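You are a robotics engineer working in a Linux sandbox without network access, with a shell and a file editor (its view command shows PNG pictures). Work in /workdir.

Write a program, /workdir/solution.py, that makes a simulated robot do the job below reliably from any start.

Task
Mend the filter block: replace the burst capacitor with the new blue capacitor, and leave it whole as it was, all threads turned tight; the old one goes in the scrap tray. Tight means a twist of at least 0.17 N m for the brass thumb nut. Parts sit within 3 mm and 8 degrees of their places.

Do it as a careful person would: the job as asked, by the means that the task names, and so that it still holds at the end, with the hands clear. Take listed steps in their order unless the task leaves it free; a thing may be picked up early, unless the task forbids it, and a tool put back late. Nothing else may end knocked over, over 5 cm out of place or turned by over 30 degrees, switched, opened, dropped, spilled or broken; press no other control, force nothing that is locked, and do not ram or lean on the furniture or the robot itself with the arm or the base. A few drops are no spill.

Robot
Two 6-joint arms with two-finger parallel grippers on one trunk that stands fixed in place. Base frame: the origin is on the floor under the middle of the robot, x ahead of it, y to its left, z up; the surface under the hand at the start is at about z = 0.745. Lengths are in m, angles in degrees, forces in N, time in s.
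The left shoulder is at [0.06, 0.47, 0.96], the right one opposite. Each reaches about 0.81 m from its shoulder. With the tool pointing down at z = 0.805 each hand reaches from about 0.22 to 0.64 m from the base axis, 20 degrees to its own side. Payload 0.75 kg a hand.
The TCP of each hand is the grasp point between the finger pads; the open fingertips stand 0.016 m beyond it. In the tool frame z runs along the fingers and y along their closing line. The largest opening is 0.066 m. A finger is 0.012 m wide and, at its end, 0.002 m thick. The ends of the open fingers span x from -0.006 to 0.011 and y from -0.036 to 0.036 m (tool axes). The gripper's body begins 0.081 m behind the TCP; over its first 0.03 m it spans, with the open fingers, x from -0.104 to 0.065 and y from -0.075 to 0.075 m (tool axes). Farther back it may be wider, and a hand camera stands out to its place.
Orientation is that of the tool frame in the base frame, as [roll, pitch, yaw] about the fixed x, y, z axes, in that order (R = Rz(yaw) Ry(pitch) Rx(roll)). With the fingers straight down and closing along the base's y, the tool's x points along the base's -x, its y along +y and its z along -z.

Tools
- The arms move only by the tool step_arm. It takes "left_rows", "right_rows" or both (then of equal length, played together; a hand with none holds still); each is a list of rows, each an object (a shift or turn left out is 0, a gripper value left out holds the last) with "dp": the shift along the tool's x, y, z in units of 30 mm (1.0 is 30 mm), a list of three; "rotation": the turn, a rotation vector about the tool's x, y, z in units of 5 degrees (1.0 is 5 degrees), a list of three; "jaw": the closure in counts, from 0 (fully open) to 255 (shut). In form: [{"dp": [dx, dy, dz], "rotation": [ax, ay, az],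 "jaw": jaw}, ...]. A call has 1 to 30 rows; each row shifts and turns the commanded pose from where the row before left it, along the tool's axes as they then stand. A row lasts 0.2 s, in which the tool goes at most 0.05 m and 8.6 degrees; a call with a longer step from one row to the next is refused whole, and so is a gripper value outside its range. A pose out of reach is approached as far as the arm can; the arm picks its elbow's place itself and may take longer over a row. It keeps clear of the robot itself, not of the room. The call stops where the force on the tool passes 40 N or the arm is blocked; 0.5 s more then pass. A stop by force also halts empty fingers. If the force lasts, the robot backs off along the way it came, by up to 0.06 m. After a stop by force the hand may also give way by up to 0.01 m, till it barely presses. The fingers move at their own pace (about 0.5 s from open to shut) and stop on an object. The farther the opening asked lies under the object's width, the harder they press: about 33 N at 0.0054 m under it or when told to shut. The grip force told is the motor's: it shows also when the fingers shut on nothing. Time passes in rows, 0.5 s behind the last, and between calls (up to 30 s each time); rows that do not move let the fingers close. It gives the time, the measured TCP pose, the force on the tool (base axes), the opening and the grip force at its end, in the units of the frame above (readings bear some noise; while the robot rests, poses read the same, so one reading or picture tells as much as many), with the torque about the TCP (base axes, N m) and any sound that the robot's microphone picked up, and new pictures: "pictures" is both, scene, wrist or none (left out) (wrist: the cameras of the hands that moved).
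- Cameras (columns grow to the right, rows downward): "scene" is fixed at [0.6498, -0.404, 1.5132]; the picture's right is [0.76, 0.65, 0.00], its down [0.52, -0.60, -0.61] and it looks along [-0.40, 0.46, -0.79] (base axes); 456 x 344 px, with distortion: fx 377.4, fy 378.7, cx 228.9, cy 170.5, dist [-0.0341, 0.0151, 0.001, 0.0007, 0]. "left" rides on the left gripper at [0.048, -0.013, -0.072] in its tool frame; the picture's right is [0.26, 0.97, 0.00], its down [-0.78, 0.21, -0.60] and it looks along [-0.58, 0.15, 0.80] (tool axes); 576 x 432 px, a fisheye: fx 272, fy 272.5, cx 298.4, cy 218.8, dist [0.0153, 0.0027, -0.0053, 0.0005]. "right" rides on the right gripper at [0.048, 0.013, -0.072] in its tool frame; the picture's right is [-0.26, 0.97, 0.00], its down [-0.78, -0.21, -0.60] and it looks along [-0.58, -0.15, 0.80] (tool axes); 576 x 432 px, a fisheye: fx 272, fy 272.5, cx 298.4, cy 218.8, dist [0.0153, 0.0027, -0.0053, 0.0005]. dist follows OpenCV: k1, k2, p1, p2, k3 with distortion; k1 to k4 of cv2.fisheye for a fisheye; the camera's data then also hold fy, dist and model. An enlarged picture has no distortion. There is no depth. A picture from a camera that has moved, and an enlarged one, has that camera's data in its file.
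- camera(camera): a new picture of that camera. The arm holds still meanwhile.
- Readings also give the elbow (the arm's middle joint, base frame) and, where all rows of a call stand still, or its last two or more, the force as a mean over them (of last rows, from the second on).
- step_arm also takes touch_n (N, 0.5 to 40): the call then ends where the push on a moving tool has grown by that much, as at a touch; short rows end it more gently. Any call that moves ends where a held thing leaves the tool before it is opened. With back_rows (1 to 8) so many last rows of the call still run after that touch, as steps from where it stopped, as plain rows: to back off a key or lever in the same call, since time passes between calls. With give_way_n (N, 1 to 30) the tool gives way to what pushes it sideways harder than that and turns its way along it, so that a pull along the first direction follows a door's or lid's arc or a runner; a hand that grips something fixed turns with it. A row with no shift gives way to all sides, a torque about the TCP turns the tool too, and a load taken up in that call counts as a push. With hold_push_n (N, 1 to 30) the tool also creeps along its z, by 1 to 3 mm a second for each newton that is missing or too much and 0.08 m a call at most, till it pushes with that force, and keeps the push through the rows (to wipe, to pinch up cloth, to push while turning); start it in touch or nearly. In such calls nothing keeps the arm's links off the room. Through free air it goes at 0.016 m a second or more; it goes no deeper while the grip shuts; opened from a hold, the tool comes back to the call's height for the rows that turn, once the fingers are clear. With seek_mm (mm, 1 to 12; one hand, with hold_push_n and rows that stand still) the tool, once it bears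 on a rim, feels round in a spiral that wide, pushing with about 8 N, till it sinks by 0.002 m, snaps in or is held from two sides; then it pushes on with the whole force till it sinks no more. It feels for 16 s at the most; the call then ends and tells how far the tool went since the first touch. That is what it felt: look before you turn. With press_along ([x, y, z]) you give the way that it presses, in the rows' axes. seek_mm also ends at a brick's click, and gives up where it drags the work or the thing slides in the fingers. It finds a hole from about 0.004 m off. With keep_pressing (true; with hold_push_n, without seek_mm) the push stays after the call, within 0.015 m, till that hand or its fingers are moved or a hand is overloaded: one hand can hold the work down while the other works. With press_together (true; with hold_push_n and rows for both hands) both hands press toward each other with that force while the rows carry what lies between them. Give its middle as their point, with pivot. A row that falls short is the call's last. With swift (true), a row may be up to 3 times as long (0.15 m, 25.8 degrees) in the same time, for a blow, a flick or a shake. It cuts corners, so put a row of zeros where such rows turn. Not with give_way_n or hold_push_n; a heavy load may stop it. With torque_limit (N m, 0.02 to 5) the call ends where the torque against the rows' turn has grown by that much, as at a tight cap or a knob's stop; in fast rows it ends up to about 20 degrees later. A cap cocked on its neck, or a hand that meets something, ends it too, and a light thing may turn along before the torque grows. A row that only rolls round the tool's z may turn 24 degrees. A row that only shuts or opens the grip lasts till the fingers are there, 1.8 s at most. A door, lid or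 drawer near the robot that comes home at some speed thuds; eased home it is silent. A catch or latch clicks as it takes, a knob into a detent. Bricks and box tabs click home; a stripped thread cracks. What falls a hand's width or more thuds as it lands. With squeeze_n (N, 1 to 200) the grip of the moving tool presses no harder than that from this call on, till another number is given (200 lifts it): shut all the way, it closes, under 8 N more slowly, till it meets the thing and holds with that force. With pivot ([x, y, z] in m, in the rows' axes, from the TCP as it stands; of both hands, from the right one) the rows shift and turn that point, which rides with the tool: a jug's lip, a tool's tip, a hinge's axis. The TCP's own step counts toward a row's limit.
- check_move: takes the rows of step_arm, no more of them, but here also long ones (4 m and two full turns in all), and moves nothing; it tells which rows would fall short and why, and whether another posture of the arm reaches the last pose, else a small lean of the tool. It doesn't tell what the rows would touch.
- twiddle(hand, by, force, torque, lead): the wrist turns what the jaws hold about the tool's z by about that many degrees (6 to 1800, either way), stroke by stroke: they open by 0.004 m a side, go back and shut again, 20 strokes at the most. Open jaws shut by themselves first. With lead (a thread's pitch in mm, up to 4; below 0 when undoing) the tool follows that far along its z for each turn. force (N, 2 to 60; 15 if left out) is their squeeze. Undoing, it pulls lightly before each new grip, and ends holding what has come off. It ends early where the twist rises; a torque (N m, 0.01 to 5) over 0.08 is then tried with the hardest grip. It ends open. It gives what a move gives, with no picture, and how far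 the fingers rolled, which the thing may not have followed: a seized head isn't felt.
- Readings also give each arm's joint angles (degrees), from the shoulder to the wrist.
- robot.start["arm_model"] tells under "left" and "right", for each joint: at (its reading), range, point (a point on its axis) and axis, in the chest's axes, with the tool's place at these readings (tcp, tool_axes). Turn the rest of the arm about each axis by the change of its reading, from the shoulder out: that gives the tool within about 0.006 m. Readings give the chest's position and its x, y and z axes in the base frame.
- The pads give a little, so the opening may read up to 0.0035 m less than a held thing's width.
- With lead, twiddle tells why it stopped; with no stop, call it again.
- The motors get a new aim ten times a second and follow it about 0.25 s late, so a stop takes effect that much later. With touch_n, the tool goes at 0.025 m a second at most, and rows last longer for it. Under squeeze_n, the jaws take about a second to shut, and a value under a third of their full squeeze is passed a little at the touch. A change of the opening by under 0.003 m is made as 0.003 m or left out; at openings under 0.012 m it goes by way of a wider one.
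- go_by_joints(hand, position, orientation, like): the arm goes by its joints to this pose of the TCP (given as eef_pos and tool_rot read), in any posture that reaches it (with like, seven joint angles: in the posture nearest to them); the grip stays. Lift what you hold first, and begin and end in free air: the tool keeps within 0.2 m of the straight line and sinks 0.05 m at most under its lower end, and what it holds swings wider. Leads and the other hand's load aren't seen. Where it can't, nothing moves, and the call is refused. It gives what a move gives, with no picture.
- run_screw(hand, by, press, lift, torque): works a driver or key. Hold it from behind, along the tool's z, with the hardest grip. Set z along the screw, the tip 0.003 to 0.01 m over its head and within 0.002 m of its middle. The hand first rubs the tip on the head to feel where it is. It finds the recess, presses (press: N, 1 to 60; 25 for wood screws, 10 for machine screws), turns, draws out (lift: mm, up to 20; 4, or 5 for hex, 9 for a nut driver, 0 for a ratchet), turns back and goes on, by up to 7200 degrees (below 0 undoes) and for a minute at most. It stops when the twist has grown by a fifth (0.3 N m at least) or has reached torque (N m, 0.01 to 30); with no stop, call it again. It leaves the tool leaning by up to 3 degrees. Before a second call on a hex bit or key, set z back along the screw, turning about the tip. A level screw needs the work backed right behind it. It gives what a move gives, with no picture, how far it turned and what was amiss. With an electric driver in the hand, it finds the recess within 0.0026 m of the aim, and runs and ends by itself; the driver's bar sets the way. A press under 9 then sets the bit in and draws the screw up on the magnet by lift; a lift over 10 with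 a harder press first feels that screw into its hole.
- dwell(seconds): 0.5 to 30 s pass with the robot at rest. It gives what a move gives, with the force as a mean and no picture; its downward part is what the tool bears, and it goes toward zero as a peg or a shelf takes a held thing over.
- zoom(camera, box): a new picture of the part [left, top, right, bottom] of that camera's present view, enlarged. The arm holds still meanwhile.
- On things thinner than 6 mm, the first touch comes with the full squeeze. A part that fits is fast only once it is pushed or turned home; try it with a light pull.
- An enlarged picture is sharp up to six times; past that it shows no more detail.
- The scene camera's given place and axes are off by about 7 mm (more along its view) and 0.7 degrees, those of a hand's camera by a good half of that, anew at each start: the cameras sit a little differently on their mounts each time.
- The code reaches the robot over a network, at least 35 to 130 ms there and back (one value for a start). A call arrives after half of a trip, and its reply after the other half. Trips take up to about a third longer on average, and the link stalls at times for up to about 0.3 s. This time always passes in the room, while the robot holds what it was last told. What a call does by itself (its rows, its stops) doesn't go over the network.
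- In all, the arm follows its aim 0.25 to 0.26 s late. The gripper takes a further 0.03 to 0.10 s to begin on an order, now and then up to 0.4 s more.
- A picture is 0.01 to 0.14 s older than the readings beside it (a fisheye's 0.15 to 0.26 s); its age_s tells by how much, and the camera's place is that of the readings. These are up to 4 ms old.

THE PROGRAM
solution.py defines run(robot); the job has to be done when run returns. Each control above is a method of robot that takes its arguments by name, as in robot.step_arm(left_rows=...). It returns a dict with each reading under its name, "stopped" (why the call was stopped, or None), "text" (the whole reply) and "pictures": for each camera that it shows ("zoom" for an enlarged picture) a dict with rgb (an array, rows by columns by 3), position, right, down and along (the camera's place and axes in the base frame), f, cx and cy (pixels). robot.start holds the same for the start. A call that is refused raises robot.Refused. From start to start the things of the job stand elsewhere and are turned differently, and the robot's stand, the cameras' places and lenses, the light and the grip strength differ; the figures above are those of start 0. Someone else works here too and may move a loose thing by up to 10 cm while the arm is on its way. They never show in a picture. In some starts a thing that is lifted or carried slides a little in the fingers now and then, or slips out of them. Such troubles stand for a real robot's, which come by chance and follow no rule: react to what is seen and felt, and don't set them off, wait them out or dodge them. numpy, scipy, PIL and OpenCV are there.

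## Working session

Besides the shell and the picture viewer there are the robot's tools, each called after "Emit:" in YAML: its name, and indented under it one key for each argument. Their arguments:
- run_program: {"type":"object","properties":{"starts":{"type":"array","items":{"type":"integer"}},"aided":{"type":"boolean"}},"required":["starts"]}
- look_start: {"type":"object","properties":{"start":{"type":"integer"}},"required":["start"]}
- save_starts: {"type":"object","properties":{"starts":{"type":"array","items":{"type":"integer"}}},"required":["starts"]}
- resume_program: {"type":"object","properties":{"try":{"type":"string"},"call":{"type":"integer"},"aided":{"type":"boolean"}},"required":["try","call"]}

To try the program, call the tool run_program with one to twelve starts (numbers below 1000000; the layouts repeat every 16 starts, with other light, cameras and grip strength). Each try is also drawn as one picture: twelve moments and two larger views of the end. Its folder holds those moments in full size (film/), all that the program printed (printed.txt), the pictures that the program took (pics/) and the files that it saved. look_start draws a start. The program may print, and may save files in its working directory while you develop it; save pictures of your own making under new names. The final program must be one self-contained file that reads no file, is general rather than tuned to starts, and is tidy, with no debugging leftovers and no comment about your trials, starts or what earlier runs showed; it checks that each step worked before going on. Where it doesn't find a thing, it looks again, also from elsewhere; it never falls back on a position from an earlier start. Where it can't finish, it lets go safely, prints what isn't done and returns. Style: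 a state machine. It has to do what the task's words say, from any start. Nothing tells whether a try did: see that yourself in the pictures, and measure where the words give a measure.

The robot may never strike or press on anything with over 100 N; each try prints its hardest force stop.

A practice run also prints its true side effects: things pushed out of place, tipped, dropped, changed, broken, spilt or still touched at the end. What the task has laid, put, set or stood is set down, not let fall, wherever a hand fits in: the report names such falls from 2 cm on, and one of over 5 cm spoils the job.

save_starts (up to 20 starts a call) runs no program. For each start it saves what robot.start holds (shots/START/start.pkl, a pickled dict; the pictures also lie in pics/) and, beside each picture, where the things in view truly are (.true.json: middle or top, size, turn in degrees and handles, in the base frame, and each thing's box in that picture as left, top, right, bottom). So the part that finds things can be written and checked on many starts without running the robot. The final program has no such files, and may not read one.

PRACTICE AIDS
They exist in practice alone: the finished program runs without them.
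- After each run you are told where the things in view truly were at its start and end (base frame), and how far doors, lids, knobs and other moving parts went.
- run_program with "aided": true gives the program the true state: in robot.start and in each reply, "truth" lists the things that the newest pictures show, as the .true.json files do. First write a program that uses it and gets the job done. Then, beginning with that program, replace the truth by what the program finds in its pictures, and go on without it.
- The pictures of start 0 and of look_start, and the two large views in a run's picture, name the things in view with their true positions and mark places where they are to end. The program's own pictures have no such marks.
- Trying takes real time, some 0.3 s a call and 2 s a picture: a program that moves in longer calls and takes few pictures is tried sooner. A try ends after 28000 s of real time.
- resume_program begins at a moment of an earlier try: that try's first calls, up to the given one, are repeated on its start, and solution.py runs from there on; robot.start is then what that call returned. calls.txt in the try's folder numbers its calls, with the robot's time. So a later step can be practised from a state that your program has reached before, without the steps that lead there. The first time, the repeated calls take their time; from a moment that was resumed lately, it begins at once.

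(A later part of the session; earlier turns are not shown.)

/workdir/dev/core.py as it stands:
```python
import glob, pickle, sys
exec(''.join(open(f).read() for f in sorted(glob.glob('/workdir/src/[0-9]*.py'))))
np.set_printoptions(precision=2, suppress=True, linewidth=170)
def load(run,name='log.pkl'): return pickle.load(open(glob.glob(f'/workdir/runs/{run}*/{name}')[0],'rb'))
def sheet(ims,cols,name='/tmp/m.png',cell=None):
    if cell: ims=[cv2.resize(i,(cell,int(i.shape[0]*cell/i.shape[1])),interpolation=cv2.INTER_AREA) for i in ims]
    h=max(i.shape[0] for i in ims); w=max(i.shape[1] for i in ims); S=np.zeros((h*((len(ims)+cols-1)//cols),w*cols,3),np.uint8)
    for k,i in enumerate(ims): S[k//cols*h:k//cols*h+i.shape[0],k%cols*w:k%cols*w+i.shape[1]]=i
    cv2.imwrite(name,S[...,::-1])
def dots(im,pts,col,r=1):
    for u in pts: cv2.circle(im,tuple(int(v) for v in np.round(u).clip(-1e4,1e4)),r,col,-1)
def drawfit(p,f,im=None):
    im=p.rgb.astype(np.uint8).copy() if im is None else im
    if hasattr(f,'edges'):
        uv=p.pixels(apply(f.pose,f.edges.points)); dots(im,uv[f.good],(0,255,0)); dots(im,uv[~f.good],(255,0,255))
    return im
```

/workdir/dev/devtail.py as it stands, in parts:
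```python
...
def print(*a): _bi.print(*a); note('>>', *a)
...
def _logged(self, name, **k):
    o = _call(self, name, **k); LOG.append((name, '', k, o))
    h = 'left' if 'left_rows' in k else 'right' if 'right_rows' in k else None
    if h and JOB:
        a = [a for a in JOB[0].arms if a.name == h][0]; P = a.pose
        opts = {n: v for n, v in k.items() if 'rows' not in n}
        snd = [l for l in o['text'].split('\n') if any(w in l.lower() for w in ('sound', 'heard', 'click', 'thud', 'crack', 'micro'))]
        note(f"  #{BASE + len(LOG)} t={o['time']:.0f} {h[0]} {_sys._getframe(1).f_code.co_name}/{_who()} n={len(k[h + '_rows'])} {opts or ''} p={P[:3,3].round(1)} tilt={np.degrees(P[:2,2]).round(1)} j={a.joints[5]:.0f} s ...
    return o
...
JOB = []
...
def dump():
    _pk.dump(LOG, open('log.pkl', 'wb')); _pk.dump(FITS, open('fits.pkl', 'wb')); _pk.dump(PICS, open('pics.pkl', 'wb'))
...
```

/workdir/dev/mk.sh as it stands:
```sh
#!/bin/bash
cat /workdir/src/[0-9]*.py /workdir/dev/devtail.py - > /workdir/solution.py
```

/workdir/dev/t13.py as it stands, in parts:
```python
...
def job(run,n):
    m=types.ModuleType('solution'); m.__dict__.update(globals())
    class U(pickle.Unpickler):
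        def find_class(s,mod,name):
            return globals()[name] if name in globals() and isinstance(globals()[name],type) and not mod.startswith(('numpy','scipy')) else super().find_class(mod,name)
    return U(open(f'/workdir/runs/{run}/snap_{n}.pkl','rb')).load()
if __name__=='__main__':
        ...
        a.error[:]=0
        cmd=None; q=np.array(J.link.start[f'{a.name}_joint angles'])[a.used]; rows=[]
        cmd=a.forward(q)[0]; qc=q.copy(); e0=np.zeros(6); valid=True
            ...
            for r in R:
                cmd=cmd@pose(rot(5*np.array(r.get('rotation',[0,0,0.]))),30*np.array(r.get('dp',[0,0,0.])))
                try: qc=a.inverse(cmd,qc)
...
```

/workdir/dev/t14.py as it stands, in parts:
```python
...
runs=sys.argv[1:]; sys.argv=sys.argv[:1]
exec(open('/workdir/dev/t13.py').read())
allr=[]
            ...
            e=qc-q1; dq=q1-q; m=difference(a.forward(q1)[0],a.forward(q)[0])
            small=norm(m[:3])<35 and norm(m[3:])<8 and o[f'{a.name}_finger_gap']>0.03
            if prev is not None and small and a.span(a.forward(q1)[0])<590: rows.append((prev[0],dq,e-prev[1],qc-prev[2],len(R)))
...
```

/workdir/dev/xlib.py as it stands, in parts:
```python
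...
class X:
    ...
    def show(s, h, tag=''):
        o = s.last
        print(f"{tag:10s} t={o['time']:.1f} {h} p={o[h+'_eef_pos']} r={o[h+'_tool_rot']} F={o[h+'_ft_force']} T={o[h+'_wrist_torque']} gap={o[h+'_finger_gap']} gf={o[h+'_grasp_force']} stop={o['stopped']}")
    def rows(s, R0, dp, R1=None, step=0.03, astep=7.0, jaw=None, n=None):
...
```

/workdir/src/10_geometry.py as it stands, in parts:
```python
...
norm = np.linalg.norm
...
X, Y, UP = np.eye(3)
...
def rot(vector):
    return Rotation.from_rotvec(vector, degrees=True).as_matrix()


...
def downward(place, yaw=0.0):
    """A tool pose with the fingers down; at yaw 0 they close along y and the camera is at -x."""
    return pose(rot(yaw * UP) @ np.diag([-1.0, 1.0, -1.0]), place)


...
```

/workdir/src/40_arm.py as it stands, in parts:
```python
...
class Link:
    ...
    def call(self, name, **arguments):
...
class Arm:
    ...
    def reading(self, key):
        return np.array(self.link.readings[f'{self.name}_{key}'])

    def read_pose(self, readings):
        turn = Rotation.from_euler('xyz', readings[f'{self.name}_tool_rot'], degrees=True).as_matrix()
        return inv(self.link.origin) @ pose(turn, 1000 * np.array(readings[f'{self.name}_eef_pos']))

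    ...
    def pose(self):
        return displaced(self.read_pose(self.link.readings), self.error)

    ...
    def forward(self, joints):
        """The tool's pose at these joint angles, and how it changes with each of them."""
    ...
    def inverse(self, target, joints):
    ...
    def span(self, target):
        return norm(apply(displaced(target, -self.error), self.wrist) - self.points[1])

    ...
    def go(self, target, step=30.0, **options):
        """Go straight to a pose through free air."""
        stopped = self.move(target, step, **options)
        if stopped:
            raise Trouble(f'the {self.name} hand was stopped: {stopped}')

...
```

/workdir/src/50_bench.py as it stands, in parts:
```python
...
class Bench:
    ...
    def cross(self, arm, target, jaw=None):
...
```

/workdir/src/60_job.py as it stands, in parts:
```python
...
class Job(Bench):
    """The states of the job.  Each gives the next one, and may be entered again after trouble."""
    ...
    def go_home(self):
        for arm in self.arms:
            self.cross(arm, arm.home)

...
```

```bash
cd /workdir && sed -n 132,160p runs/016_start13/trace.txt | cut -c1-220; python3 - <<'E'
exec(open('/workdir/dev/core.py').read())
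LOG=pickle.load(open('/workdir/runs/016_start13/log.pkl','rb')); F=pickle.load(open('/workdir/runs/016_start13/fits.pkl','rb'))
ims=[]
for n in range(126,152):
    p=LOG[n][3].get('pictures')
    if p:
        im=list(p.values())[0]['rgb'].copy(); print(n+1,im.shape)
        for f in F:
            if f[0]==n: last=f
        dots(im,last[2][last[3]],(0,255,0)); dots(im,last[2][~last[3]],(255,0,255)); ims.append(im)
sheet(ims[:2]+ims[2:3]+ims[-1:],2)
E
```

```text
== put_aside at call 126
  #127 t=228 r play/cross n=3  p=[ -76.1 -157.6   51.5] tilt=[0.5 1. ] j=-11 sp=450 F=[0.8, 0.1, -1.0] tw=0.01 gap=38.1  
  #128 t=231 r play/cross n=12  p=[-137.8 -420.6  156.4] tilt=[2.3 0.4] j=18 sp=314 F=[2.3, 1.2, 0.5] tw=0.02 gap=38.1  
  #129 t=235 l play/cross n=16  p=[ 1.6  0.9 44. ] tilt=[-1.  -1.5] j=-44 sp=577 F=[-3.5, 5.8, -0.9] tw=0.05 gap=66.0  
    look #130 share 0.98 of 1 spread 0.20 err [-0.28  5.93  0.47 -0.96  1.47  3.29]
  #131 t=236 l play/cross n=3  p=[-1.1 -0.6 16.9] tilt=[-0.4  0.4] j=-42 sp=580 F=[-3.7, 5.0, -0.9] tw=-0.03 gap=66.0  
    look #132 share 0.80 of 1 spread 0.17 err [ 0.03  6.04  0.27 -0.89  1.49  3.32]
  #133 t=237 l play/pick n=2  p=[ 0.6 -2.3 19.4] tilt=[-0.4  0.4] j=-42 sp=582 F=[-4.3, 4.8, -0.1] tw=-0.03 gap=66.0  
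  #134 t=239 l play/pick n=5 {'touch_n': 12} p=[ 1.5 -3.8 -3.3] tilt=[-0.2  0.1] j=-41 sp=580 F=[0.1, -0.3, 0.9] tw=-0.05 gap=66.0  
  #135 t=240 l play/pick n=2  p=[ -3.5   0.8 -15.5] tilt=[-0.7  0.9] j=-42 sp=576 F=[4.0, -6.5, -1.0] tw=0.05 gap=66.0  
  #136 t=241 l play/pick n=2  p=[-2.6 -0.4 -1.9] tilt=[-0.5  0.7] j=-42 sp=577 F=[-0.1, -0.4, -2.5] tw=-0.01 gap=66.0  
  #137 t=243 l grip/pick n=1 {'squeeze_n': 200} p=[-1.1 -0.6 -0.8] tilt=[0.  0.7] j=-41 sp=577 F=[1.7, -1.8, 0.1] tw=-0.03 gap=57.3  
  #138 t=246 l play/lift n=15  p=[-2.8  2.5 22.1] tilt=[-0.4  1.4] j=-41 sp=579 F=[1.0, -0.6, -3.9] tw=-0.02 gap=57.3  
  #139 t=248 l play/lift n=4  p=[-2.7  1.7 37.8] tilt=[-0.4  1.4] j=-41 sp=582 F=[0.7, -0.8, -3.0] tw=0.01 gap=57.3  
  #140 t=248 l play/cross n=2  p=[-1.9  0.6 65.6] tilt=[-0.4  1.1] j=-42 sp=588 F=[-0.5, -0.8, -4.1] tw=-0.01 gap=57.3  
  #141 t=252 l play/cross n=13  p=[-36.4 212.3  70.5] tilt=[ 0.8 -1.2] j=-57 sp=414 F=[2.7, -2.7, -2.3] tw=0.04 gap=57.3  
  #142 t=254 l play/cross n=6  p=[-36.  216.1   8.2] tilt=[ 0.8 -1.2] j=-57 sp=397 F=[-0.1, 0.7, -0.3] tw=-0.03 gap=57.3  
    look #143 share 0.52 of 5 spread inf err [ 0.03  6.04  0.27 -0.89  1.49  3.32]
    regard #144 cover True share 0.96 of 1 held [-0.28  0.08 -1.05] change [-0.67  0.08  0.93 -0.34 -0.54 -0.21] place [-35.91 215.87   9.22] [([-35.0, 211.0, -9.0], -89.0, 3)]
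  #145 t=255 l play/set_down n=4  p=[-38.9 220.6 -15.7] tilt=[-0.7  0.9] j=-56 sp=397 F=[-0.7, 0.5, -1.1] tw=-0.04 gap=57.3  
  #146 t=257 l play/set_down n=13 {'touch_n': 4} p=[-38.  220.2 -25.7] tilt=[-0.7  0.9] j=-56 sp=397 F=[-0.3, -0.3, 0.1] tw=-0.02 gap=57.3 stopped in row 8 (left hand): the force on the tool changed by as much as was ask
  #147 t=258 l grip/release n=1  p=[-38.7 219.6 -25.9] tilt=[-0.8  0.8] j=-56 sp=397 F=[-1.3, 0.2, -0.4] tw=0.00 gap=66.0  
  #148 t=260 l play/release n=5  p=[-38.7 220.   -4.3] tilt=[-1.  1.] j=-56 sp=400 F=[0.4, 0.6, -1.4] tw=0.01 gap=66.0  
== inspect at call 148
  #149 t=261 l play/cross n=2  p=[-39.  220.4  51.4] tilt=[-0.9  1. ] j=-57 sp=410 F=[0.2, 0.9, -1.6] tw=0.01 gap=66.0  
  #150 t=265 l play/cross n=16  p=[15.9  0.1 54. ] tilt=[-1.4 -0.3] j=46 sp=596 F=[-4.9, 4.1, 0.0] tw=-0.04 gap=66.0  
    look #151 share 0.99 of 1 spread 0.70 err [ 1.86  8.02  1.   -0.73  2.41  2.8 ]
>> [np.float32(0.42364076), np.float32(-0.26222017), np.float32(0.4158257)] [[np.float32(-0.44020873), np.float32(0.500006)], [np.float32(0.12698135), np.float32(0.31618568)], [np.float32(-0.4238675), np.float32(0.513918
== scrap_old at call 151
130 (432, 576, 3)
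132 (432, 576, 3)
143 (432, 576, 3)
144 (576, 576, 3)
151 (432, 576, 3)
```

View /tmp/m.png

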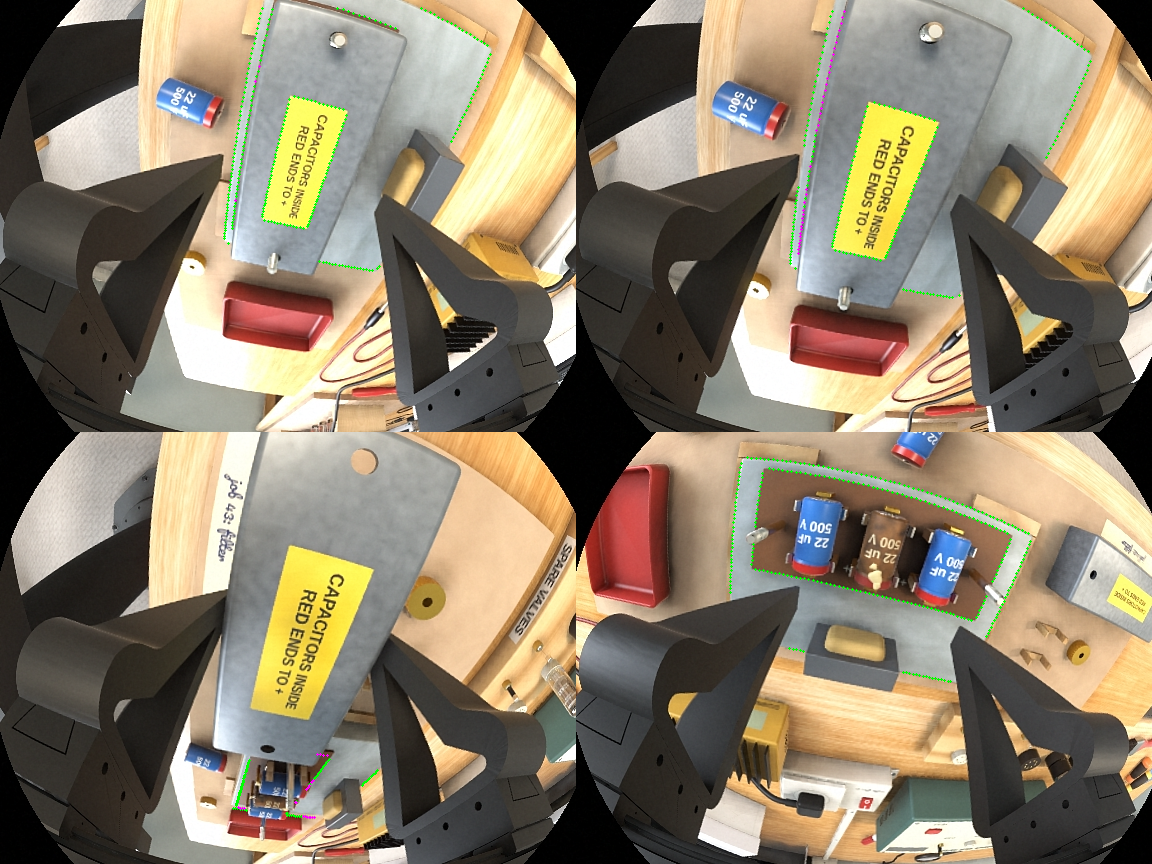

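```bash
cd /workdir && cat > dev/t15.py <<'E'
import sys
runs=sys.argv[1:]; sys.argv=sys.argv[:1]
exec(open('/workdir/dev/t13.py').read())
def table(run):
    d=f'/workdir/runs/{run}'
    LOG=pickle.load(open(d+'/log.pkl','rb')); J=job(run,0); out={}
    for a in J.arms:
        a.error[:]=0
        q=np.array(J.link.start[f'{a.name}_joint angles'])[a.used]; rows=[]
        cmd=a.forward(q)[0]; qc=q.copy()
        for i,(n,_,k,o) in enumerate(LOG):
            R=k.get(a.name+'_rows')
            if not R: continue
            qs=[qc]
            for r in R:
                cmd=cmd@pose(rot(5*np.array(r.get('rotation',[0,0,0.]))),30*np.array(r.get('dp',[0,0,0.])))
                try: qc=a.inverse(cmd,qc)
                except Trouble: pass
                qs.append(qc)
            q1=np.array(o[f'{a.name}_joint angles'])[a.used]
            m,S=a.forward(q1); Rw=J.link.origin[:3,:3]
            F=Rw.T@np.array(o[a.name+'_ft_force']); T=Rw.T@np.array(o[a.name+'_wrist_torque'])
            tau=-(np.degrees(S[:3]).T@F/1000+S[3:].T@T)
            if o['stopped']: cmd=m; qc=q1.copy()
            rows.append(dict(i=i+1,n=len(R),dq=q1-q,dc=qs[-1]-qs[0],e=qc-q1,tau=tau,span=a.span(m),stop=bool(o['stopped']),q=q1,gap=o[a.name+'_finger_gap'],pose=a.read_pose(o),qs=np.array(qs))); q=q1
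        out[a.name]=rows
    return out
if runs:
  T=table(runs[0])
  for r in T[runs[1]]:
    if int(runs[2])<=r['i']<=int(runs[3]): print(r['i'],r['n'],'dc',r['dc'][:3],'dq',r['dq'][:3],'e',r['e'][:3],'tau',r['tau'],round(r['span']),'STOP'*r['stop'])
E
python3 dev/t15.py 016_start13 left 0 200
```

```text
2 8 dc [-12.5    6.66  16.14] dq [-12.1   6.3  15.5] e [-0.4   0.36  0.64] tau [-0.    0.85  0.62 -0.   -0.   -0.01] 462 
5 10 dc [-16.92 -38.71  36.57] dq [-17.3 -38.   37.6] e [-0.03 -0.35 -0.39] tau [-0.21 -0.05  0.64 -0.18  0.42 -0.03] 310 
10 12 dc [ 25.54  60.42 -60.86] dq [ 25.3  60.  -60.9] e [ 0.22  0.07 -0.34] tau [ 0.21 -0.05 -1.02  0.08 -0.83  0.02] 531 
11 3 dc [ 0.33 -0.85  0.61] dq [ 0.3  0.1 -0.3] e [ 0.24 -0.89  0.56] tau [ 0.28 -0.47 -0.86  0.1  -0.51  0.03] 532 
13 3 dc [-0.72  1.96  0.82] dq [-0.1  0.9  0.6] e [-0.38  0.17  0.78] tau [-0.56  0.4   0.02 -0.21 -0.19 -0.01] 531 
14 2 dc [-0.01 -0.01 -0.6 ] dq [-0.1  0.2  0. ] e [-0.29 -0.04  0.18] tau [-0.06 -0.39 -1.23 -0.03 -0.82 -0.02] 531 
16 2 dc [ 0.01 -0.   -0.42] dq [ 0.   0.  -0.1] e [-0.28 -0.05 -0.13] tau [ 0.33 -0.78 -1.51  0.08 -0.88 -0.04] 531 
17 2 dc [-0.   -0.   -0.38] dq [ 0.   0.  -0.1] e [-0.28 -0.05 -0.41] tau [ 0.16 -0.39 -1.2   0.06 -0.82 -0.02] 531 
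18 4 dc [0.05 1.23 1.86] dq [0.  1.3 0.4] e [-0.23 -0.12  1.04] tau [-0.22  0.65  0.25 -0.02 -0.11  0.03] 530 
19 9 dc [ 0.02 -0.03  0.06] dq [-0.6 -0.2  0.7] e [0.39 0.05 0.4 ] tau [-0.2   0.13 -0.48 -0.12 -0.41 -0.03] 528 
20 2 dc [ 1.1  -0.03 -0.74] dq [ 1.3  0.  -0.1] e [ 0.19  0.02 -0.24] tau [ 0.2   0.16 -0.68  0.11 -0.61  0.01] 528 
21 2 dc [-0.64  0.   -0.29] dq [-0.1  0.  -0.4] e [-0.36  0.02 -0.13] tau [-0.33 -0.34 -0.82 -0.09 -0.54  0.03] 529 
22 1 dc [0. 0. 0.] dq [-0.4  0.1  0. ] e [ 0.04 -0.08 -0.13] tau [ 0.33 -0.82 -1.86 -0.03 -1.07  0.03] 529 
23 14 dc [-0.   -0.08 -0.04] dq [-0.3  0.2 -0.6] e [ 0.34 -0.35  0.43] tau [ 0.11  1.45 -0.36  0.08 -0.95  0.07] 531 
24 1 dc [0. 0. 0.] dq [0. 0. 0.] e [ 0.34 -0.35  0.43] tau [0.23 0.24 0.22 0.06 0.06 0.  ] 531 
25 14 dc [ 0.01  0.   -0.01] dq [0.1 0.  0. ] e [ 0.25 -0.35  0.42] tau [ 0.19 -0.22 -0.52  0.06 -0.31 -0.02] 531 
26 2 dc [-0.01 -1.51  1.75] dq [ 0.  -0.3  1.1] e [ 0.24 -1.56  1.07] tau [-0.56 -0.04  1.26 -0.17  1.04 -0.02] 528 
27 2 dc [-0.   -0.41  0.2 ] dq [ 0.  -0.5  0.3] e [ 0.24 -1.48  0.98] tau [0.02 0.31 1.55 0.03 1.11 0.  ] 527 
28 1 dc [0. 0. 0.] dq [0.1 0.  0.1] e [ 0.14 -1.48  0.88] tau [0.03 0.57 1.43 0.02 0.88 0.06] 527 
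29 14 dc [-0.   -0.08 -0.04] dq [ 0.  -0.3  0.2] e [ 0.13 -1.25  0.64] tau [-0.08  0.96  1.71  0.19  1.06  0.05] 527 
30 1 dc [0. 0. 0.] dq [ 0.  -0.1  0.2] e [ 0.13 -1.15  0.44] tau [ 0.27 -0.1   1.2   0.15  0.98  0.04] 526 
31 14 dc [ 0.01  0.   -0.01] dq [ 0.  -0.1  0. ] e [ 0.14 -1.05  0.43] tau [ 0.07 -0.54 -0.24 -0.05  0.05 -0.03] 526 
32 2 dc [-0.1   0.01  0.36] dq [0. 0. 0.] e [ 0.04 -1.04  0.79] tau [ 0.44 -0.31  0.52  0.19  0.54  0.  ] 526 
33 2 dc [-0.09  0.    0.24] dq [0.  0.  0.5] e [-0.05 -1.04  0.53] tau [0.11 0.5  1.37 0.08 0.89 0.01] 525 
34 1 dc [0. 0. 0.] dq [ 0.  -0.1  0.2] e [-0.05 -0.94  0.33] tau [0.25 0.51 1.35 0.14 0.85 0.05] 524 
35 14 dc [-0.01 -0.08 -0.04] dq [ 0.   0.  -0.1] e [-0.05 -1.02  0.39] tau [-0.25 -0.86  0.22  0.13  0.63  0.05] 525 
36 1 dc [0. 0. 0.] dq [ 0.  -0.1  0. ] e [-0.05 -0.92  0.39] tau [-0.11 -0.36  0.42 -0.03  0.5   0.02] 525 
37 14 dc [ 0.01  0.   -0.01] dq [0. 0. 0.] e [-0.05 -0.92  0.39] tau [-0.29 -0.54 -0.31 -0.18 -0.03 -0.04] 525 
38 2 dc [-0.02 -0.   -0.25] dq [ 0.   0.  -0.2] e [-0.07 -0.92  0.34] tau [ 0.03 -0.33  0.05 -0.01  0.16 -0.02] 525 
39 2 dc [-0.03  0.01  0.44] dq [0.  0.  0.4] e [-0.1  -0.91  0.38] tau [-0.13 -0.24  0.5   0.01  0.52  0.04] 524 
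40 1 dc [0. 0. 0.] dq [ 0.  -0.1  0. ] e [-0.1  -0.81  0.38] tau [-0.35 -0.04  0.32 -0.03  0.28  0.07] 524 
41 14 dc [-0.   -0.08 -0.03] dq [-0.1  0.   0. ] e [-0.01 -0.9   0.35] tau [0.02 0.4  0.54 0.3  0.33 0.06] 524 
42 1 dc [0. 0. 0.] dq [0. 0. 0.] e [-0.01 -0.9   0.35] tau [-0.4  -0.32  0.4  -0.11  0.44  0.05] 524 
43 14 dc [ 0.01  0.   -0.01] dq [ 0.  -0.1  0. ] e [ 0.   -0.79  0.35] tau [ 0.22 -0.38  0.29  0.07  0.4  -0.01] 524 
44 1 dc [0. 0. 0.] dq [0. 0. 0.] e [ 0.   -0.79  0.35] tau [ 0.33  0.22  0.92  0.19  0.63 -0.04] 524 
45 14 dc [-0.   -0.08 -0.03] dq [ 0.1 -0.1  0. ] e [-0.1  -0.77  0.31] tau [-0.22  0.34  0.63  0.21  0.42  0.06] 524 
46 1 dc [0. 0. 0.] dq [0. 0. 0.] e [-0.1  -0.77  0.31] tau [-0.21 -0.25  0.79 -0.02  0.73  0.03] 524 
47 14 dc [ 0.01  0.   -0.01] dq [ 0.  -0.1  0. ] e [-0.1  -0.67  0.31] tau [ 0.   -0.78 -0.59 -0.06 -0.11 -0.05] 524 
48 2 dc [0.   0.   0.01] dq [0. 0. 0.] e [-0.1  -0.67  0.32] tau [-0.06 -0.39  0.31 -0.05  0.41  0.04] 524 
49 2 dc [-0.03  0.   -0.  ] dq [0. 0. 0.] e [-0.13 -0.67  0.32] tau [-0.3  -0.77 -0.35 -0.04  0.08  0.04] 524 
50 1 dc [0. 0. 0.] dq [0. 0. 0.] e [-0.13 -0.67  0.32] tau [ 0.11  0.41  0.34  0.08  0.13 -0.03] 524 
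51 14 dc [-0.01 -0.08 -0.03] dq [ 0.   0.  -0.1] e [-0.13 -0.75  0.39] tau [-0.17 -0.07  0.1   0.19  0.17  0.1 ] 524 
52 1 dc [0. 0. 0.] dq [0. 0. 0.] e [-0.13 -0.75  0.39] tau [-0.07 -0.58 -0.46 -0.01 -0.11  0.03] 524 
53 14 dc [ 0.01  0.   -0.01] dq [ 0.  -0.1  0. ] e [-0.12 -0.65  0.38] tau [-0.55 -0.29  0.27 -0.24  0.32 -0.06] 524 
54 2 dc [-0.08  0.01  0.41] dq [0. 0. 0.] e [-0.2  -0.64  0.79] tau [ 0.09 -0.05  0.7  -0.    0.56 -0.02] 524 
55 2 dc [-0.05  0.    0.19] dq [0.  0.  0.3] e [-0.25 -0.64  0.69] tau [-0.09  0.53  0.99 -0.03  0.56  0.01] 523 
56 1 dc [0. 0. 0.] dq [0. 0. 0.] e [-0.25 -0.64  0.69] tau [-0.41  0.12  0.99 -0.13  0.74  0.  ] 523 
57 14 dc [-0.01 -0.02 -0.  ] dq [ 0.  -0.1  0.1] e [-0.26 -0.55  0.58] tau [-0.11  0.96  1.35  0.07  0.71  0.07] 523 
58 9 dc [ 0.   -1.49 -1.45] dq [ 0.  -1.  -0.5] e [-0.26 -1.04 -0.36] tau [-0.15 -0.96 -0.29 -0.04  0.21 -0.02] 525 
59 1 dc [ 0.01 -1.26 -1.26] dq [-0.1 -1.1 -1.4] e [-0.15 -1.2  -0.22] tau [-0.03 -1.48 -0.67 -0.05  0.13 -0.04] 528 
60 21 dc [-19.55 -10.24  18.24] dq [-19.3 -10.7  17.9] e [-0.4  -0.74  0.12] tau [ 0.31  0.22  1.21  0.07  0.84 -0.04] 476 
61 6 dc [2.1  6.53 5.47] dq [1.5 5.1 5.1] e [0.2  0.69 0.49] tau [-0.06  0.13  0.32  0.01  0.14  0.03] 458 
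64 5 dc [-0.74  3.44 -0.96] dq [0.  3.4 0. ] e [-0.54  0.73 -0.47] tau [ 0.03 -0.82 -1.07  0.05 -0.45  0.06] 458 
65 13 dc [-0.14  3.21 -0.4 ] dq [-0.1  1.1 -0.1] e [0. 0. 0.] tau [-0.01  0.21 -0.4  -0.08 -0.32 -0.05] 459 STOP
66 1 dc [0. 0. 0.] dq [0. 0. 0.] e [0. 0. 0.] tau [ 0.08 -0.19 -0.5   0.05 -0.21  0.02] 459 
67 5 dc [ 0.01 -3.37 -0.76] dq [ 0.  -2.2 -0.8] e [ 0.01 -1.17  0.04] tau [-0.08 -0.62 -0.17 -0.04  0.14 -0.02] 462 
68 3 dc [ 0.02 -7.36 -3.49] dq [ 0.  -7.4 -3.4] e [ 0.03 -1.13 -0.05] tau [ 0.19 -0.91 -0.38  0.06  0.15 -0.02] 473 
69 11 dc [ -8.07 -46.43  39.87] dq [ -7.7 -47.6  39.8] e [-0.34  0.04  0.02] tau [ 0.02 -0.03  0.63  0.1   0.45  0.01] 316 
129 16 dc [ 30.06  70.87 -80.24] dq [ 29.   71.4 -81.3] e [ 0.72 -0.49  1.08] tau [ 0.64 -1.17 -1.88  0.2  -1.33 -0.05] 576 
131 3 dc [ 0.97  3.98 -2.63] dq [ 0.9  3.9 -2.4] e [ 0.79 -0.41  0.85] tau [ 0.16 -1.35 -1.87 -0.   -1.29  0.03] 580 
133 2 dc [ 0.06 -0.02 -0.61] dq [ 0.   0.4 -1.3] e [ 0.85 -0.83  1.54] tau [-0.18 -0.82 -1.58 -0.13 -1.26  0.03] 582 
134 5 dc [0.08 1.22 2.76] dq [0.1 1.5 1.4] e [ 0.83 -1.11  2.91] tau [-0.12  0.53  0.31 -0.04  0.03  0.05] 580 
135 2 dc [ 0.08 -1.33  1.62] dq [ 0.1 -0.2  2.8] e [ 0.81 -2.24  1.72] tau [-0.54  0.61  1.77 -0.23  1.51 -0.05] 576 
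136 2 dc [-0.01 -1.04 -1.03] dq [ 0.  -0.9 -0.9] e [ 0.79 -2.38  1.59] tau [-0.2  -1.36 -0.63 -0.07  0.09  0.01] 577 
137 1 dc [0. 0. 0.] dq [ 0.   0.  -0.1] e [ 0.79 -2.38  1.69] tau [0.07 0.41 0.68 0.04 0.5  0.03] 577 
138 15 dc [-0.03 -1.87 -2.21] dq [ 0.1 -1.6 -1.5] e [ 0.66 -2.65  0.99] tau [ 0.2  -2.04 -0.82  0.07  0.29  0.02] 580 
139 4 dc [-0.02 -0.77 -1.43] dq [ 0.  -0.5 -2. ] e [ 0.64 -2.93  1.56] tau [ 0.03 -1.59 -0.62  0.02  0.24 -0.01] 583 
140 2 dc [-0.04 -0.93 -3.69] dq [ 0.  -0.7 -4. ] e [ 0.61 -3.15  1.87] tau [-0.52 -2.3  -1.13 -0.18  0.1   0.01] 588 
141 13 dc [-16.63 -36.8   65.21] dq [-15.8 -38.5  66. ] e [-0.23 -1.46  1.09] tau [-0.22 -0.69  0.66 -0.12  0.7  -0.04] 414 
142 6 dc [-0.21  8.17  3.58] dq [-0.4  6.5  4.2] e [-0.04  0.21  0.47] tau [ 0.18 -0.25 -0.32  0.07 -0.16  0.03] 397 
145 4 dc [ 0.72  3.46 -0.37] dq [0.1 3.5 0. ] e [0.59 0.17 0.1 ] tau [-0.03 -0.54 -0.56  0.03 -0.14  0.04] 397 
146 13 dc [0.09 3.5  0.13] dq [0.  1.4 0. ] e [0. 0. 0.] tau [-0.18  0.02 -0.02 -0.11 -0.02  0.02] 397 STOP
147 1 dc [0. 0. 0.] dq [0. 0. 0.] e [0. 0. 0.] tau [-0.22 -0.32 -0.53 -0.06 -0.2  -0.  ] 397 
148 5 dc [ 0.03 -3.69 -0.99] dq [ 0.  -2.7 -0.7] e [ 0.03 -0.99 -0.29] tau [ 0.29 -0.52 -0.28  0.08  0.03 -0.01] 400 
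149 2 dc [ 0.   -6.36 -2.91] dq [ 0.1 -6.4 -2.7] e [-0.07 -0.96 -0.5 ] tau [ 0.35 -0.62 -0.49  0.14 -0.03 -0.01] 411 
150 16 dc [ 14.39  41.49 -72.38] dq [ 14.   41.1 -74.1] e [ 0.32 -0.57  1.22] tau [-0.64 -0.52 -1.21 -0.19 -1.22  0.04] 596 
152 16 dc [-27.63 -77.41  96.36] dq [-27.1 -77.7  97.5] e [-0.2  -0.27  0.08] tau [-0.22  0.2   0.93 -0.17  0.5  -0.01] 312 
197 3 dc [ 0.55  1.5  -1.07] dq [ 0.1  0.9 -0.2] e [ 0.24  0.33 -0.79] tau [ 0.04 -0.17 -0.64 -0.   -0.27 -0.02] 313 
```

```bash
cd /workdir && for d in runs/00* runs/01[0-2]*; do echo "$d $(wc -l < $d/calls.txt) $(ls $d | tr '\n' ' ')"; done; for r in 003 004 005; do echo "--- $r"; tail -45 $(ls -d runs/${r}* | head -1)/solution.py | cut -c1-200; done
```

```text
runs/002_start0 69 calls.txt film film.png log.pkl pics printed.txt solution.py 
runs/003_start0 19 calls.txt film film.png log.pkl pics printed.txt solution.py 
runs/004_start0 8 calls.txt film film.png log.pkl pics printed.txt solution.py 
runs/005_start0 13 calls.txt film film.png log.pkl pics printed.txt solution.py 
runs/006_start0 16 calls.txt film film.png log.pkl pics printed.txt solution.py 
runs/007_start0 72 calls.txt film film.png log.pkl pics printed.txt solution.py 
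runs/007_start2 72 calls.txt film film.png log.pkl pics printed.txt solution.py 
runs/008_start0 61 calls.txt film film.png log.pkl pics printed.txt solution.py 
runs/008_start2 61 calls.txt film film.png log.pkl pics printed.txt solution.py 
runs/011_start0 103 calls.txt film film.png fits.pkl log.pkl pics printed.txt solution.py 
runs/012_start0 98 calls.txt film film.png fits.pkl log.pkl pics printed.txt snap_a.pkl solution.py 
--- 003
    def show(s, h, tag=''):
        o = s.last
        print(f"{tag:10s} t={o['time']:.1f} {h} p={o[h+'_eef_pos']} r={o[h+'_tool_rot']} F={o[h+'_ft_force']} T={o[h+'_wrist_torque']} gap={o[h+'_finger_gap']} gf={o[h+'_grasp_force']} stop={o['stoppe
    def rows(s, R0, dp, R1=None, step=0.03, astep=7.0, jaw=None, n=None):
        rv = Rot.from_matrix(R0.T @ R1).as_rotvec(degrees=True) if R1 is not None else np.zeros(3)
        n = n or int(max(1, math.ceil(np.linalg.norm(dp) / step), math.ceil(np.linalg.norm(rv) / astep)))
        out = []; R = R0
        for i in range(n):
            row = {'dp': (R.T @ dp / n / 0.03).tolist(), 'rotation': (rv / n / 5).tolist()}
            if jaw is not None: row['jaw'] = jaw
            out.append(row); R = R @ Rot.from_rotvec(rv / n, degrees=True).as_matrix()
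        return out
    def shift(s, h, dp, R1=None, step=0.03, jaw=None, n=None, tag='', verbose=False, **kw):
        p, R = s.pose(h)
        rows = s.rows(R, np.array(dp, float), R1, step, jaw=jaw, n=n)
        for i in range(0, len(rows), 30):
            o = s.call('step_arm', tag, verbose, **{h + '_rows': rows[i:i + 30]}, **kw)
            if o['stopped']: break
        s.show(h, tag)
        return o
    def goto(s, h, p1, R1=None, it=2, **kw):
        for i in range(it):
            p, R = s.pose(h)
            o = s.shift(h, np.array(p1) - p, R1, **kw)
        return o
    def jaw(s, h, j, **kw):
        o = s.call('step_arm', 'jaw', **{h + '_rows': [{'jaw': j}]}, **kw); s.show(h, 'jaw'); return o
    def cam(s, c, tag=''): return s.call('camera', tag, camera=c)
    def zoom(s, c, box, tag=''): return s.call('zoom', tag, camera=c, box=[int(b) for b in box])
    def save(s, name='log.pkl'):
        pickle.dump(s.log, open(name, 'wb'))
def run(robot):
    x = X(robot)
    x.goto('right', [0.33, -0.25, 1.0], down(), it=1)
    x.goto('left', [0.36, 0.24, 0.82], down(), it=2)
    x.cam('left', 'open')
    x.zoom('left', [161, 96, 257, 192], 'tipL'); x.zoom('left', [338, 138, 434, 234], 'tipR')
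    x.jaw('left', 128); x.cam('left', 'half'); x.zoom('left', [220, 90, 380, 250], 'half')
    x.jaw('left', 255); x.zoom('left', [256, 120, 352, 216], 'shut')
    x.jaw('left', 0)
    x.goto('right', [0.36, -0.02, 0.88], down(60), it=2)
    x.goto('left', [0.36, 0.17, 0.88], down(), it=2)
    x.cam('right', 'side'); x.cam('scene')
    x.zoom('scene', [260, 90, 340, 170])
    x.save()
--- 004
    def call(s, name, tag='', verbose=False, **kw):
        o = getattr(s.r, name)(**kw)
        if 'left_eef_pos' in o: s.last = o
        s.log.append((name, tag, {k: v for k, v in kw.items()}, o))
        if verbose: print('>>', name, tag, '\n', o['text'])
        return o
    def show(s, h, tag=''):
        o = s.last
        print(f"{tag:10s} t={o['time']:.1f} {h} p={o[h+'_eef_pos']} r={o[h+'_tool_rot']} F={o[h+'_ft_force']} T={o[h+'_wrist_torque']} gap={o[h+'_finger_gap']} gf={o[h+'_grasp_force']} stop={o['stoppe
    def rows(s, R0, dp, R1=None, step=0.03, astep=7.0, jaw=None, n=None):
        rv = Rot.from_matrix(R0.T @ R1).as_rotvec(degrees=True) if R1 is not None else np.zeros(3)
        n = n or int(max(1, math.ceil(np.linalg.norm(dp) / step), math.ceil(np.linalg.norm(rv) / astep)))
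        out = []; R = R0
        for i in range(n):
            row = {'dp': (R.T @ dp / n / 0.03).tolist(), 'rotation': (rv / n / 5).tolist()}
            if jaw is not None: row['jaw'] = jaw
            out.append(row); R = R @ Rot.from_rotvec(rv / n, degrees=True).as_matrix()
        return out
    def shift(s, h, dp, R1=None, step=0.03, jaw=None, n=None, tag='', verbose=False, **kw):
        p, R = s.pose(h)
        rows = s.rows(R, np.array(dp, float), R1, step, jaw=jaw, n=n)
        for i in range(0, len(rows), 30):
            o = s.call('step_arm', tag, verbose, **{h + '_rows': rows[i:i + 30]}, **kw)
            if o['stopped']: break
        s.show(h, tag)
        return o
    def goto(s, h, p1, R1=None, it=2, **kw):
        for i in range(it):
            p, R = s.pose(h)
            o = s.shift(h, np.array(p1) - p, R1, **kw)
        return o
    def jaw(s, h, j, **kw):
        o = s.call('step_arm', 'jaw', **{h + '_rows': [{'jaw': j}]}, **kw); s.show(h, 'jaw'); return o
    def cam(s, c, tag=''): return s.call('camera', tag, camera=c)
    def zoom(s, c, box, tag=''): return s.call('zoom', tag, camera=c, box=[int(b) for b in box])
    def save(s, name='log.pkl'):
        pickle.dump(s.log, open(name, 'wb'))
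def run(robot):
    x = X(robot)
    x.goto('right', [0.33, -0.25, 1.0], down(), it=1)
    x.goto('left', [0.379, 0.0893, 0.88], down(), it=1, jaw=90)
    x.goto('left', [0.379, 0.0893, 0.845], down(), it=3)
    o = x.shift('left', [0, 0, -0.025], step=0.002, touch_n=4, verbose=True)
    x.cam('left'); x.zoom('left', [220, 90, 380, 250], 'down')
    x.save()
--- 005
    def call(s, name, tag='', verbose=False, **kw):
        o = getattr(s.r, name)(**kw)
        if 'left_eef_pos' in o: s.last = o
        s.log.append((name, tag, {k: v for k, v in kw.items()}, o))
        if verbose: print('>>', name, tag, '\n', o['text'])
        return o
    def show(s, h, tag=''):
        o = s.last
        print(f"{tag:10s} t={o['time']:.1f} {h} p={o[h+'_eef_pos']} r={o[h+'_tool_rot']} F={o[h+'_ft_force']} T={o[h+'_wrist_torque']} gap={o[h+'_finger_gap']} gf={o[h+'_grasp_force']} stop={o['stoppe
    def rows(s, R0, dp, R1=None, step=0.03, astep=7.0, jaw=None, n=None):
        rv = Rot.from_matrix(R0.T @ R1).as_rotvec(degrees=True) if R1 is not None else np.zeros(3)
        n = n or int(max(1, math.ceil(np.linalg.norm(dp) / step), math.ceil(np.linalg.norm(rv) / astep)))
        out = []; R = R0
        for i in range(n):
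            row = {'dp': (R.T @ dp / n / 0.03).tolist(), 'rotation': (rv / n / 5).tolist()}
            if jaw is not None: row['jaw'] = jaw
            out.append(row); R = R @ Rot.from_rotvec(rv / n, degrees=True).as_matrix()
        return out
    def shift(s, h, dp, R1=None, step=0.03, jaw=None, n=None, tag='', verbose=False, **kw):
        p, R = s.pose(h)
        rows = s.rows(R, np.array(dp, float), R1, step, jaw=jaw, n=n)
        for i in range(0, len(rows), 30):
            o = s.call('step_arm', tag, verbose, **{h + '_rows': rows[i:i + 30]}, **kw)
            if o['stopped']: break
        s.show(h, tag)
        return o
    def goto(s, h, p1, R1=None, it=2, **kw):
        for i in range(it):
            p, R = s.pose(h)
            o = s.shift(h, np.array(p1) - p, R1, **kw)
        return o
    def jaw(s, h, j, **kw):
        o = s.call('step_arm', 'jaw', **{h + '_rows': [{'jaw': j}]}, **kw); s.show(h, 'jaw'); return o
    def cam(s, c, tag=''): return s.call('camera', tag, camera=c)
    def zoom(s, c, box, tag=''): return s.call('zoom', tag, camera=c, box=[int(b) for b in box])
    def save(s, name='log.pkl'):
        pickle.dump(s.log, open(name, 'wb'))
def run(robot):
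    x = X(robot)
    x.shift('left', [0, 0, 0.003])
    x.zoom('left', [220, 90, 380, 250], 'down')
    o = x.call('twiddle', hand='left', by=-1800, lead=-1.0, force=30); x.show('left'); print(o['text'].split('chest axes')[1])
    x.zoom('left', [220, 90, 380, 250], 'down'); x.cam('left')
    print([t for t in o['truth'] if 'nut' in t['name']])
    x.save()
```

```bash
cd /workdir && dev/mk.sh <<'E'
def run(robot):
    JOB[:] = [Job(robot)]; J = JOB[0]
    try:
        J.go_home()
        a = J.arms[0]
        T = downward((425, 30, 70))
        a.go(T, rest=2)
        out = a.pose[:3, 3] - a.points[1]; out[2] = 0; out /= norm(out); side = np.cross(UP, out)
        R = a.pose[:3, :3]; p0 = a.pose[:3, 3]; c = np.zeros(3); B = np.array([out, side, UP]); q0 = a.joints
        def step(d, n=1):
            nonlocal c
            c = c + d
            J.link.call('step_arm', left_rows=[{'dp': list(R.T @ (B.T @ np.array(d, float)) / 30 / n)}] * n)
            _bi.print(c.round(1), (B @ (a.pose[:3, 3] - p0)).round(1), (a.joints - q0).round(1)[:5], (B @ a.reading('ft_force')).round(1), file=FO, flush=True)
        FO = open('steps.txt', 'w')
        for k in range(4): step([0, 0, 0])
        for d, m in (([-0.5, 0, 0], 14), ([0.5, 0, 0], 14), ([0, 0, -1.5], 16), ([0, 0, 1.5], 16), ([0, 0.7, 0], 14), ([0, -0.7, 0], 14)):
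            for k in range(m): step(d)
            _bi.print('', file=FO)
        for k in range(3):
            step([0, 0, -20], 10); step([0, 0, -10], 5); step([0, 0, 30], 3)
    finally:
        dump()
E
```

```text
(no output)
```

Emit:
run_program:
  starts: [13,6]
  aided: true

```text
start 13: the program ran to its end; ended at 97 s after 104 calls; force stops 0; side effects: none; picture: runs/017_start13/film.png
truly, at the start (base frame, m): grey filter cover middle [0.425, 0.03, 0.8], turned -90.0 degrees; blue capacitor middle [0.347, 0.036, 0.768], turned -103.0 degrees; brass thumb nut middle [0.425, 0.094, 0.823], turned -90.0 degrees; brass thumb nut middle [0.425, -0.034, 0.823], turned -90.0 degrees; scrap tray top [0.448, -0.195, 0.761], turned -90.0 degrees; scrap tray middle [0.448, -0.195, 0.769], turned -90.0 degrees; filter block middle [0.453, 0.03, 0.793], turned -90.0 degrees; filter board middle [0.438, 0.03, 0.761], turned -90.0 degrees; speaker plug middle [0.578, -0.17, 0.752], turned -177.0 degrees; spare preamp valve middle [0.635, 0.245, 0.798], turned -90.0 degrees; dummy load middle [0.658, -0.09, 0.781], turned -90.0 degrees; spare rectifier valve middle [0.63, 0.36, 0.815], turned -90.0 degrees; valve rack middle [0.615, 0.3, 0.756], turned -90.0 degrees
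truly, at the end (base frame, m): grey filter cover middle [0.425, 0.03, 0.8], turned -90.0 degrees; blue capacitor middle [0.347, 0.036, 0.768], turned -103.0 degrees; brass thumb nut middle [0.425, 0.094, 0.823], turned -90.0 degrees; brass thumb nut middle [0.425, -0.034, 0.823], turned -90.0 degrees; scrap tray top [0.448, -0.195, 0.761], turned -90.0 degrees; filter block middle [0.453, 0.03, 0.793], turned -90.0 degrees; filter board middle [0.438, 0.03, 0.761], turned -90.0 degrees; scrap tray middle [0.448, -0.195, 0.769], turned -90.0 degrees; dummy load middle [0.658, -0.09, 0.781], turned -90.0 degrees; speaker plug middle [0.578, -0.17, 0.752], turned -177.0 degrees; spare preamp valve middle [0.635, 0.245, 0.798], turned -90.0 degrees; amplifier plug middle [0.755, 0.022, 0.793], turned -90.0 degrees; valve rack middle [0.615, 0.3, 0.756], turned -90.0 degrees; bench outlet switch middle [0.759, 0.1, 0.784], turned to -12.0 degrees (shut -12.0, open 12.0); test button middle [0.767, 0.205, 0.822], slid to -0.0 (shut 0.0, open 0.002); spare rectifier valve middle [0.63, 0.36, 0.815], turned -90.0 degrees
truly, parts that move: bench outlet switch turns from -12 (shut) to 12 (open) degrees: -12 at the start, -12 to -12 on the way, -12 at the end; test button slides from 0 (shut) to 2 (open) mm: -0 at the start, -0 to -0 on the way, -0 at the end

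start 6: the program ran to its end; ended at 104 s after 104 calls; force stops 0; side effects: none; picture: runs/017_start6/film.png
truly, at the start (base frame, m): grey filter cover middle [0.425, 0.03, 0.8], turned -90.0 degrees; blue capacitor middle [0.35, 0.137, 0.768], turned -171.0 degrees; brass thumb nut middle [0.425, 0.094, 0.823], turned -90.0 degrees; brass thumb nut middle [0.425, -0.034, 0.823], turned -90.0 degrees; scrap tray top [0.448, -0.195, 0.761], turned -90.0 degrees; filter block middle [0.453, 0.03, 0.793], turned -90.0 degrees; filter board middle [0.438, 0.03, 0.761], turned -90.0 degrees; scrap tray middle [0.448, -0.195, 0.769], turned -90.0 degrees; spare preamp valve middle [0.635, 0.245, 0.798], turned -90.0 degrees; valve rack middle [0.615, 0.3, 0.756], turned -90.0 degrees; spare rectifier valve middle [0.63, 0.36, 0.815], turned -90.0 degrees
truly, at the end (base frame, m): grey filter cover middle [0.425, 0.03, 0.8], turned -90.0 degrees; blue capacitor middle [0.35, 0.137, 0.768], turned -171.0 degrees; brass thumb nut middle [0.425, 0.094, 0.823], turned -90.0 degrees; brass thumb nut middle [0.425, -0.034, 0.823], turned -90.0 degrees; scrap tray top [0.448, -0.195, 0.761], turned -90.0 degrees; filter block middle [0.453, 0.03, 0.793], turned -90.0 degrees; filter board middle [0.438, 0.03, 0.761], turned -90.0 degrees; scrap tray middle [0.448, -0.195, 0.769], turned -90.0 degrees; dummy load middle [0.657, -0.09, 0.781], turned -90.0 degrees; speaker plug middle [0.578, -0.17, 0.752], turned -177.0 degrees; spare preamp valve middle [0.635, 0.245, 0.798], turned -90.0 degrees; amplifier plug middle [0.755, 0.022, 0.793], turned -90.0 degrees; valve rack middle [0.615, 0.3, 0.756], turned -90.0 degrees; bench outlet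 switch middle [0.759, 0.1, 0.784], turned to -12.0 degrees (shut -12.0, open 12.0); test button middle [0.767, 0.205, 0.822], slid to -0.0 (shut 0.0, open 0.002); spare rectifier valve middle [0.63, 0.36, 0.815], turned -90.0 degrees
truly, parts that move: bench outlet switch turns from -12 (shut) to 12 (open) degrees: -12 at the start, -12 to -12 on the way, -12 at the end; test button slides from 0 (shut) to 2 (open) mm: -0 at the start, -0 to -0 on the way, -0 at the end
```

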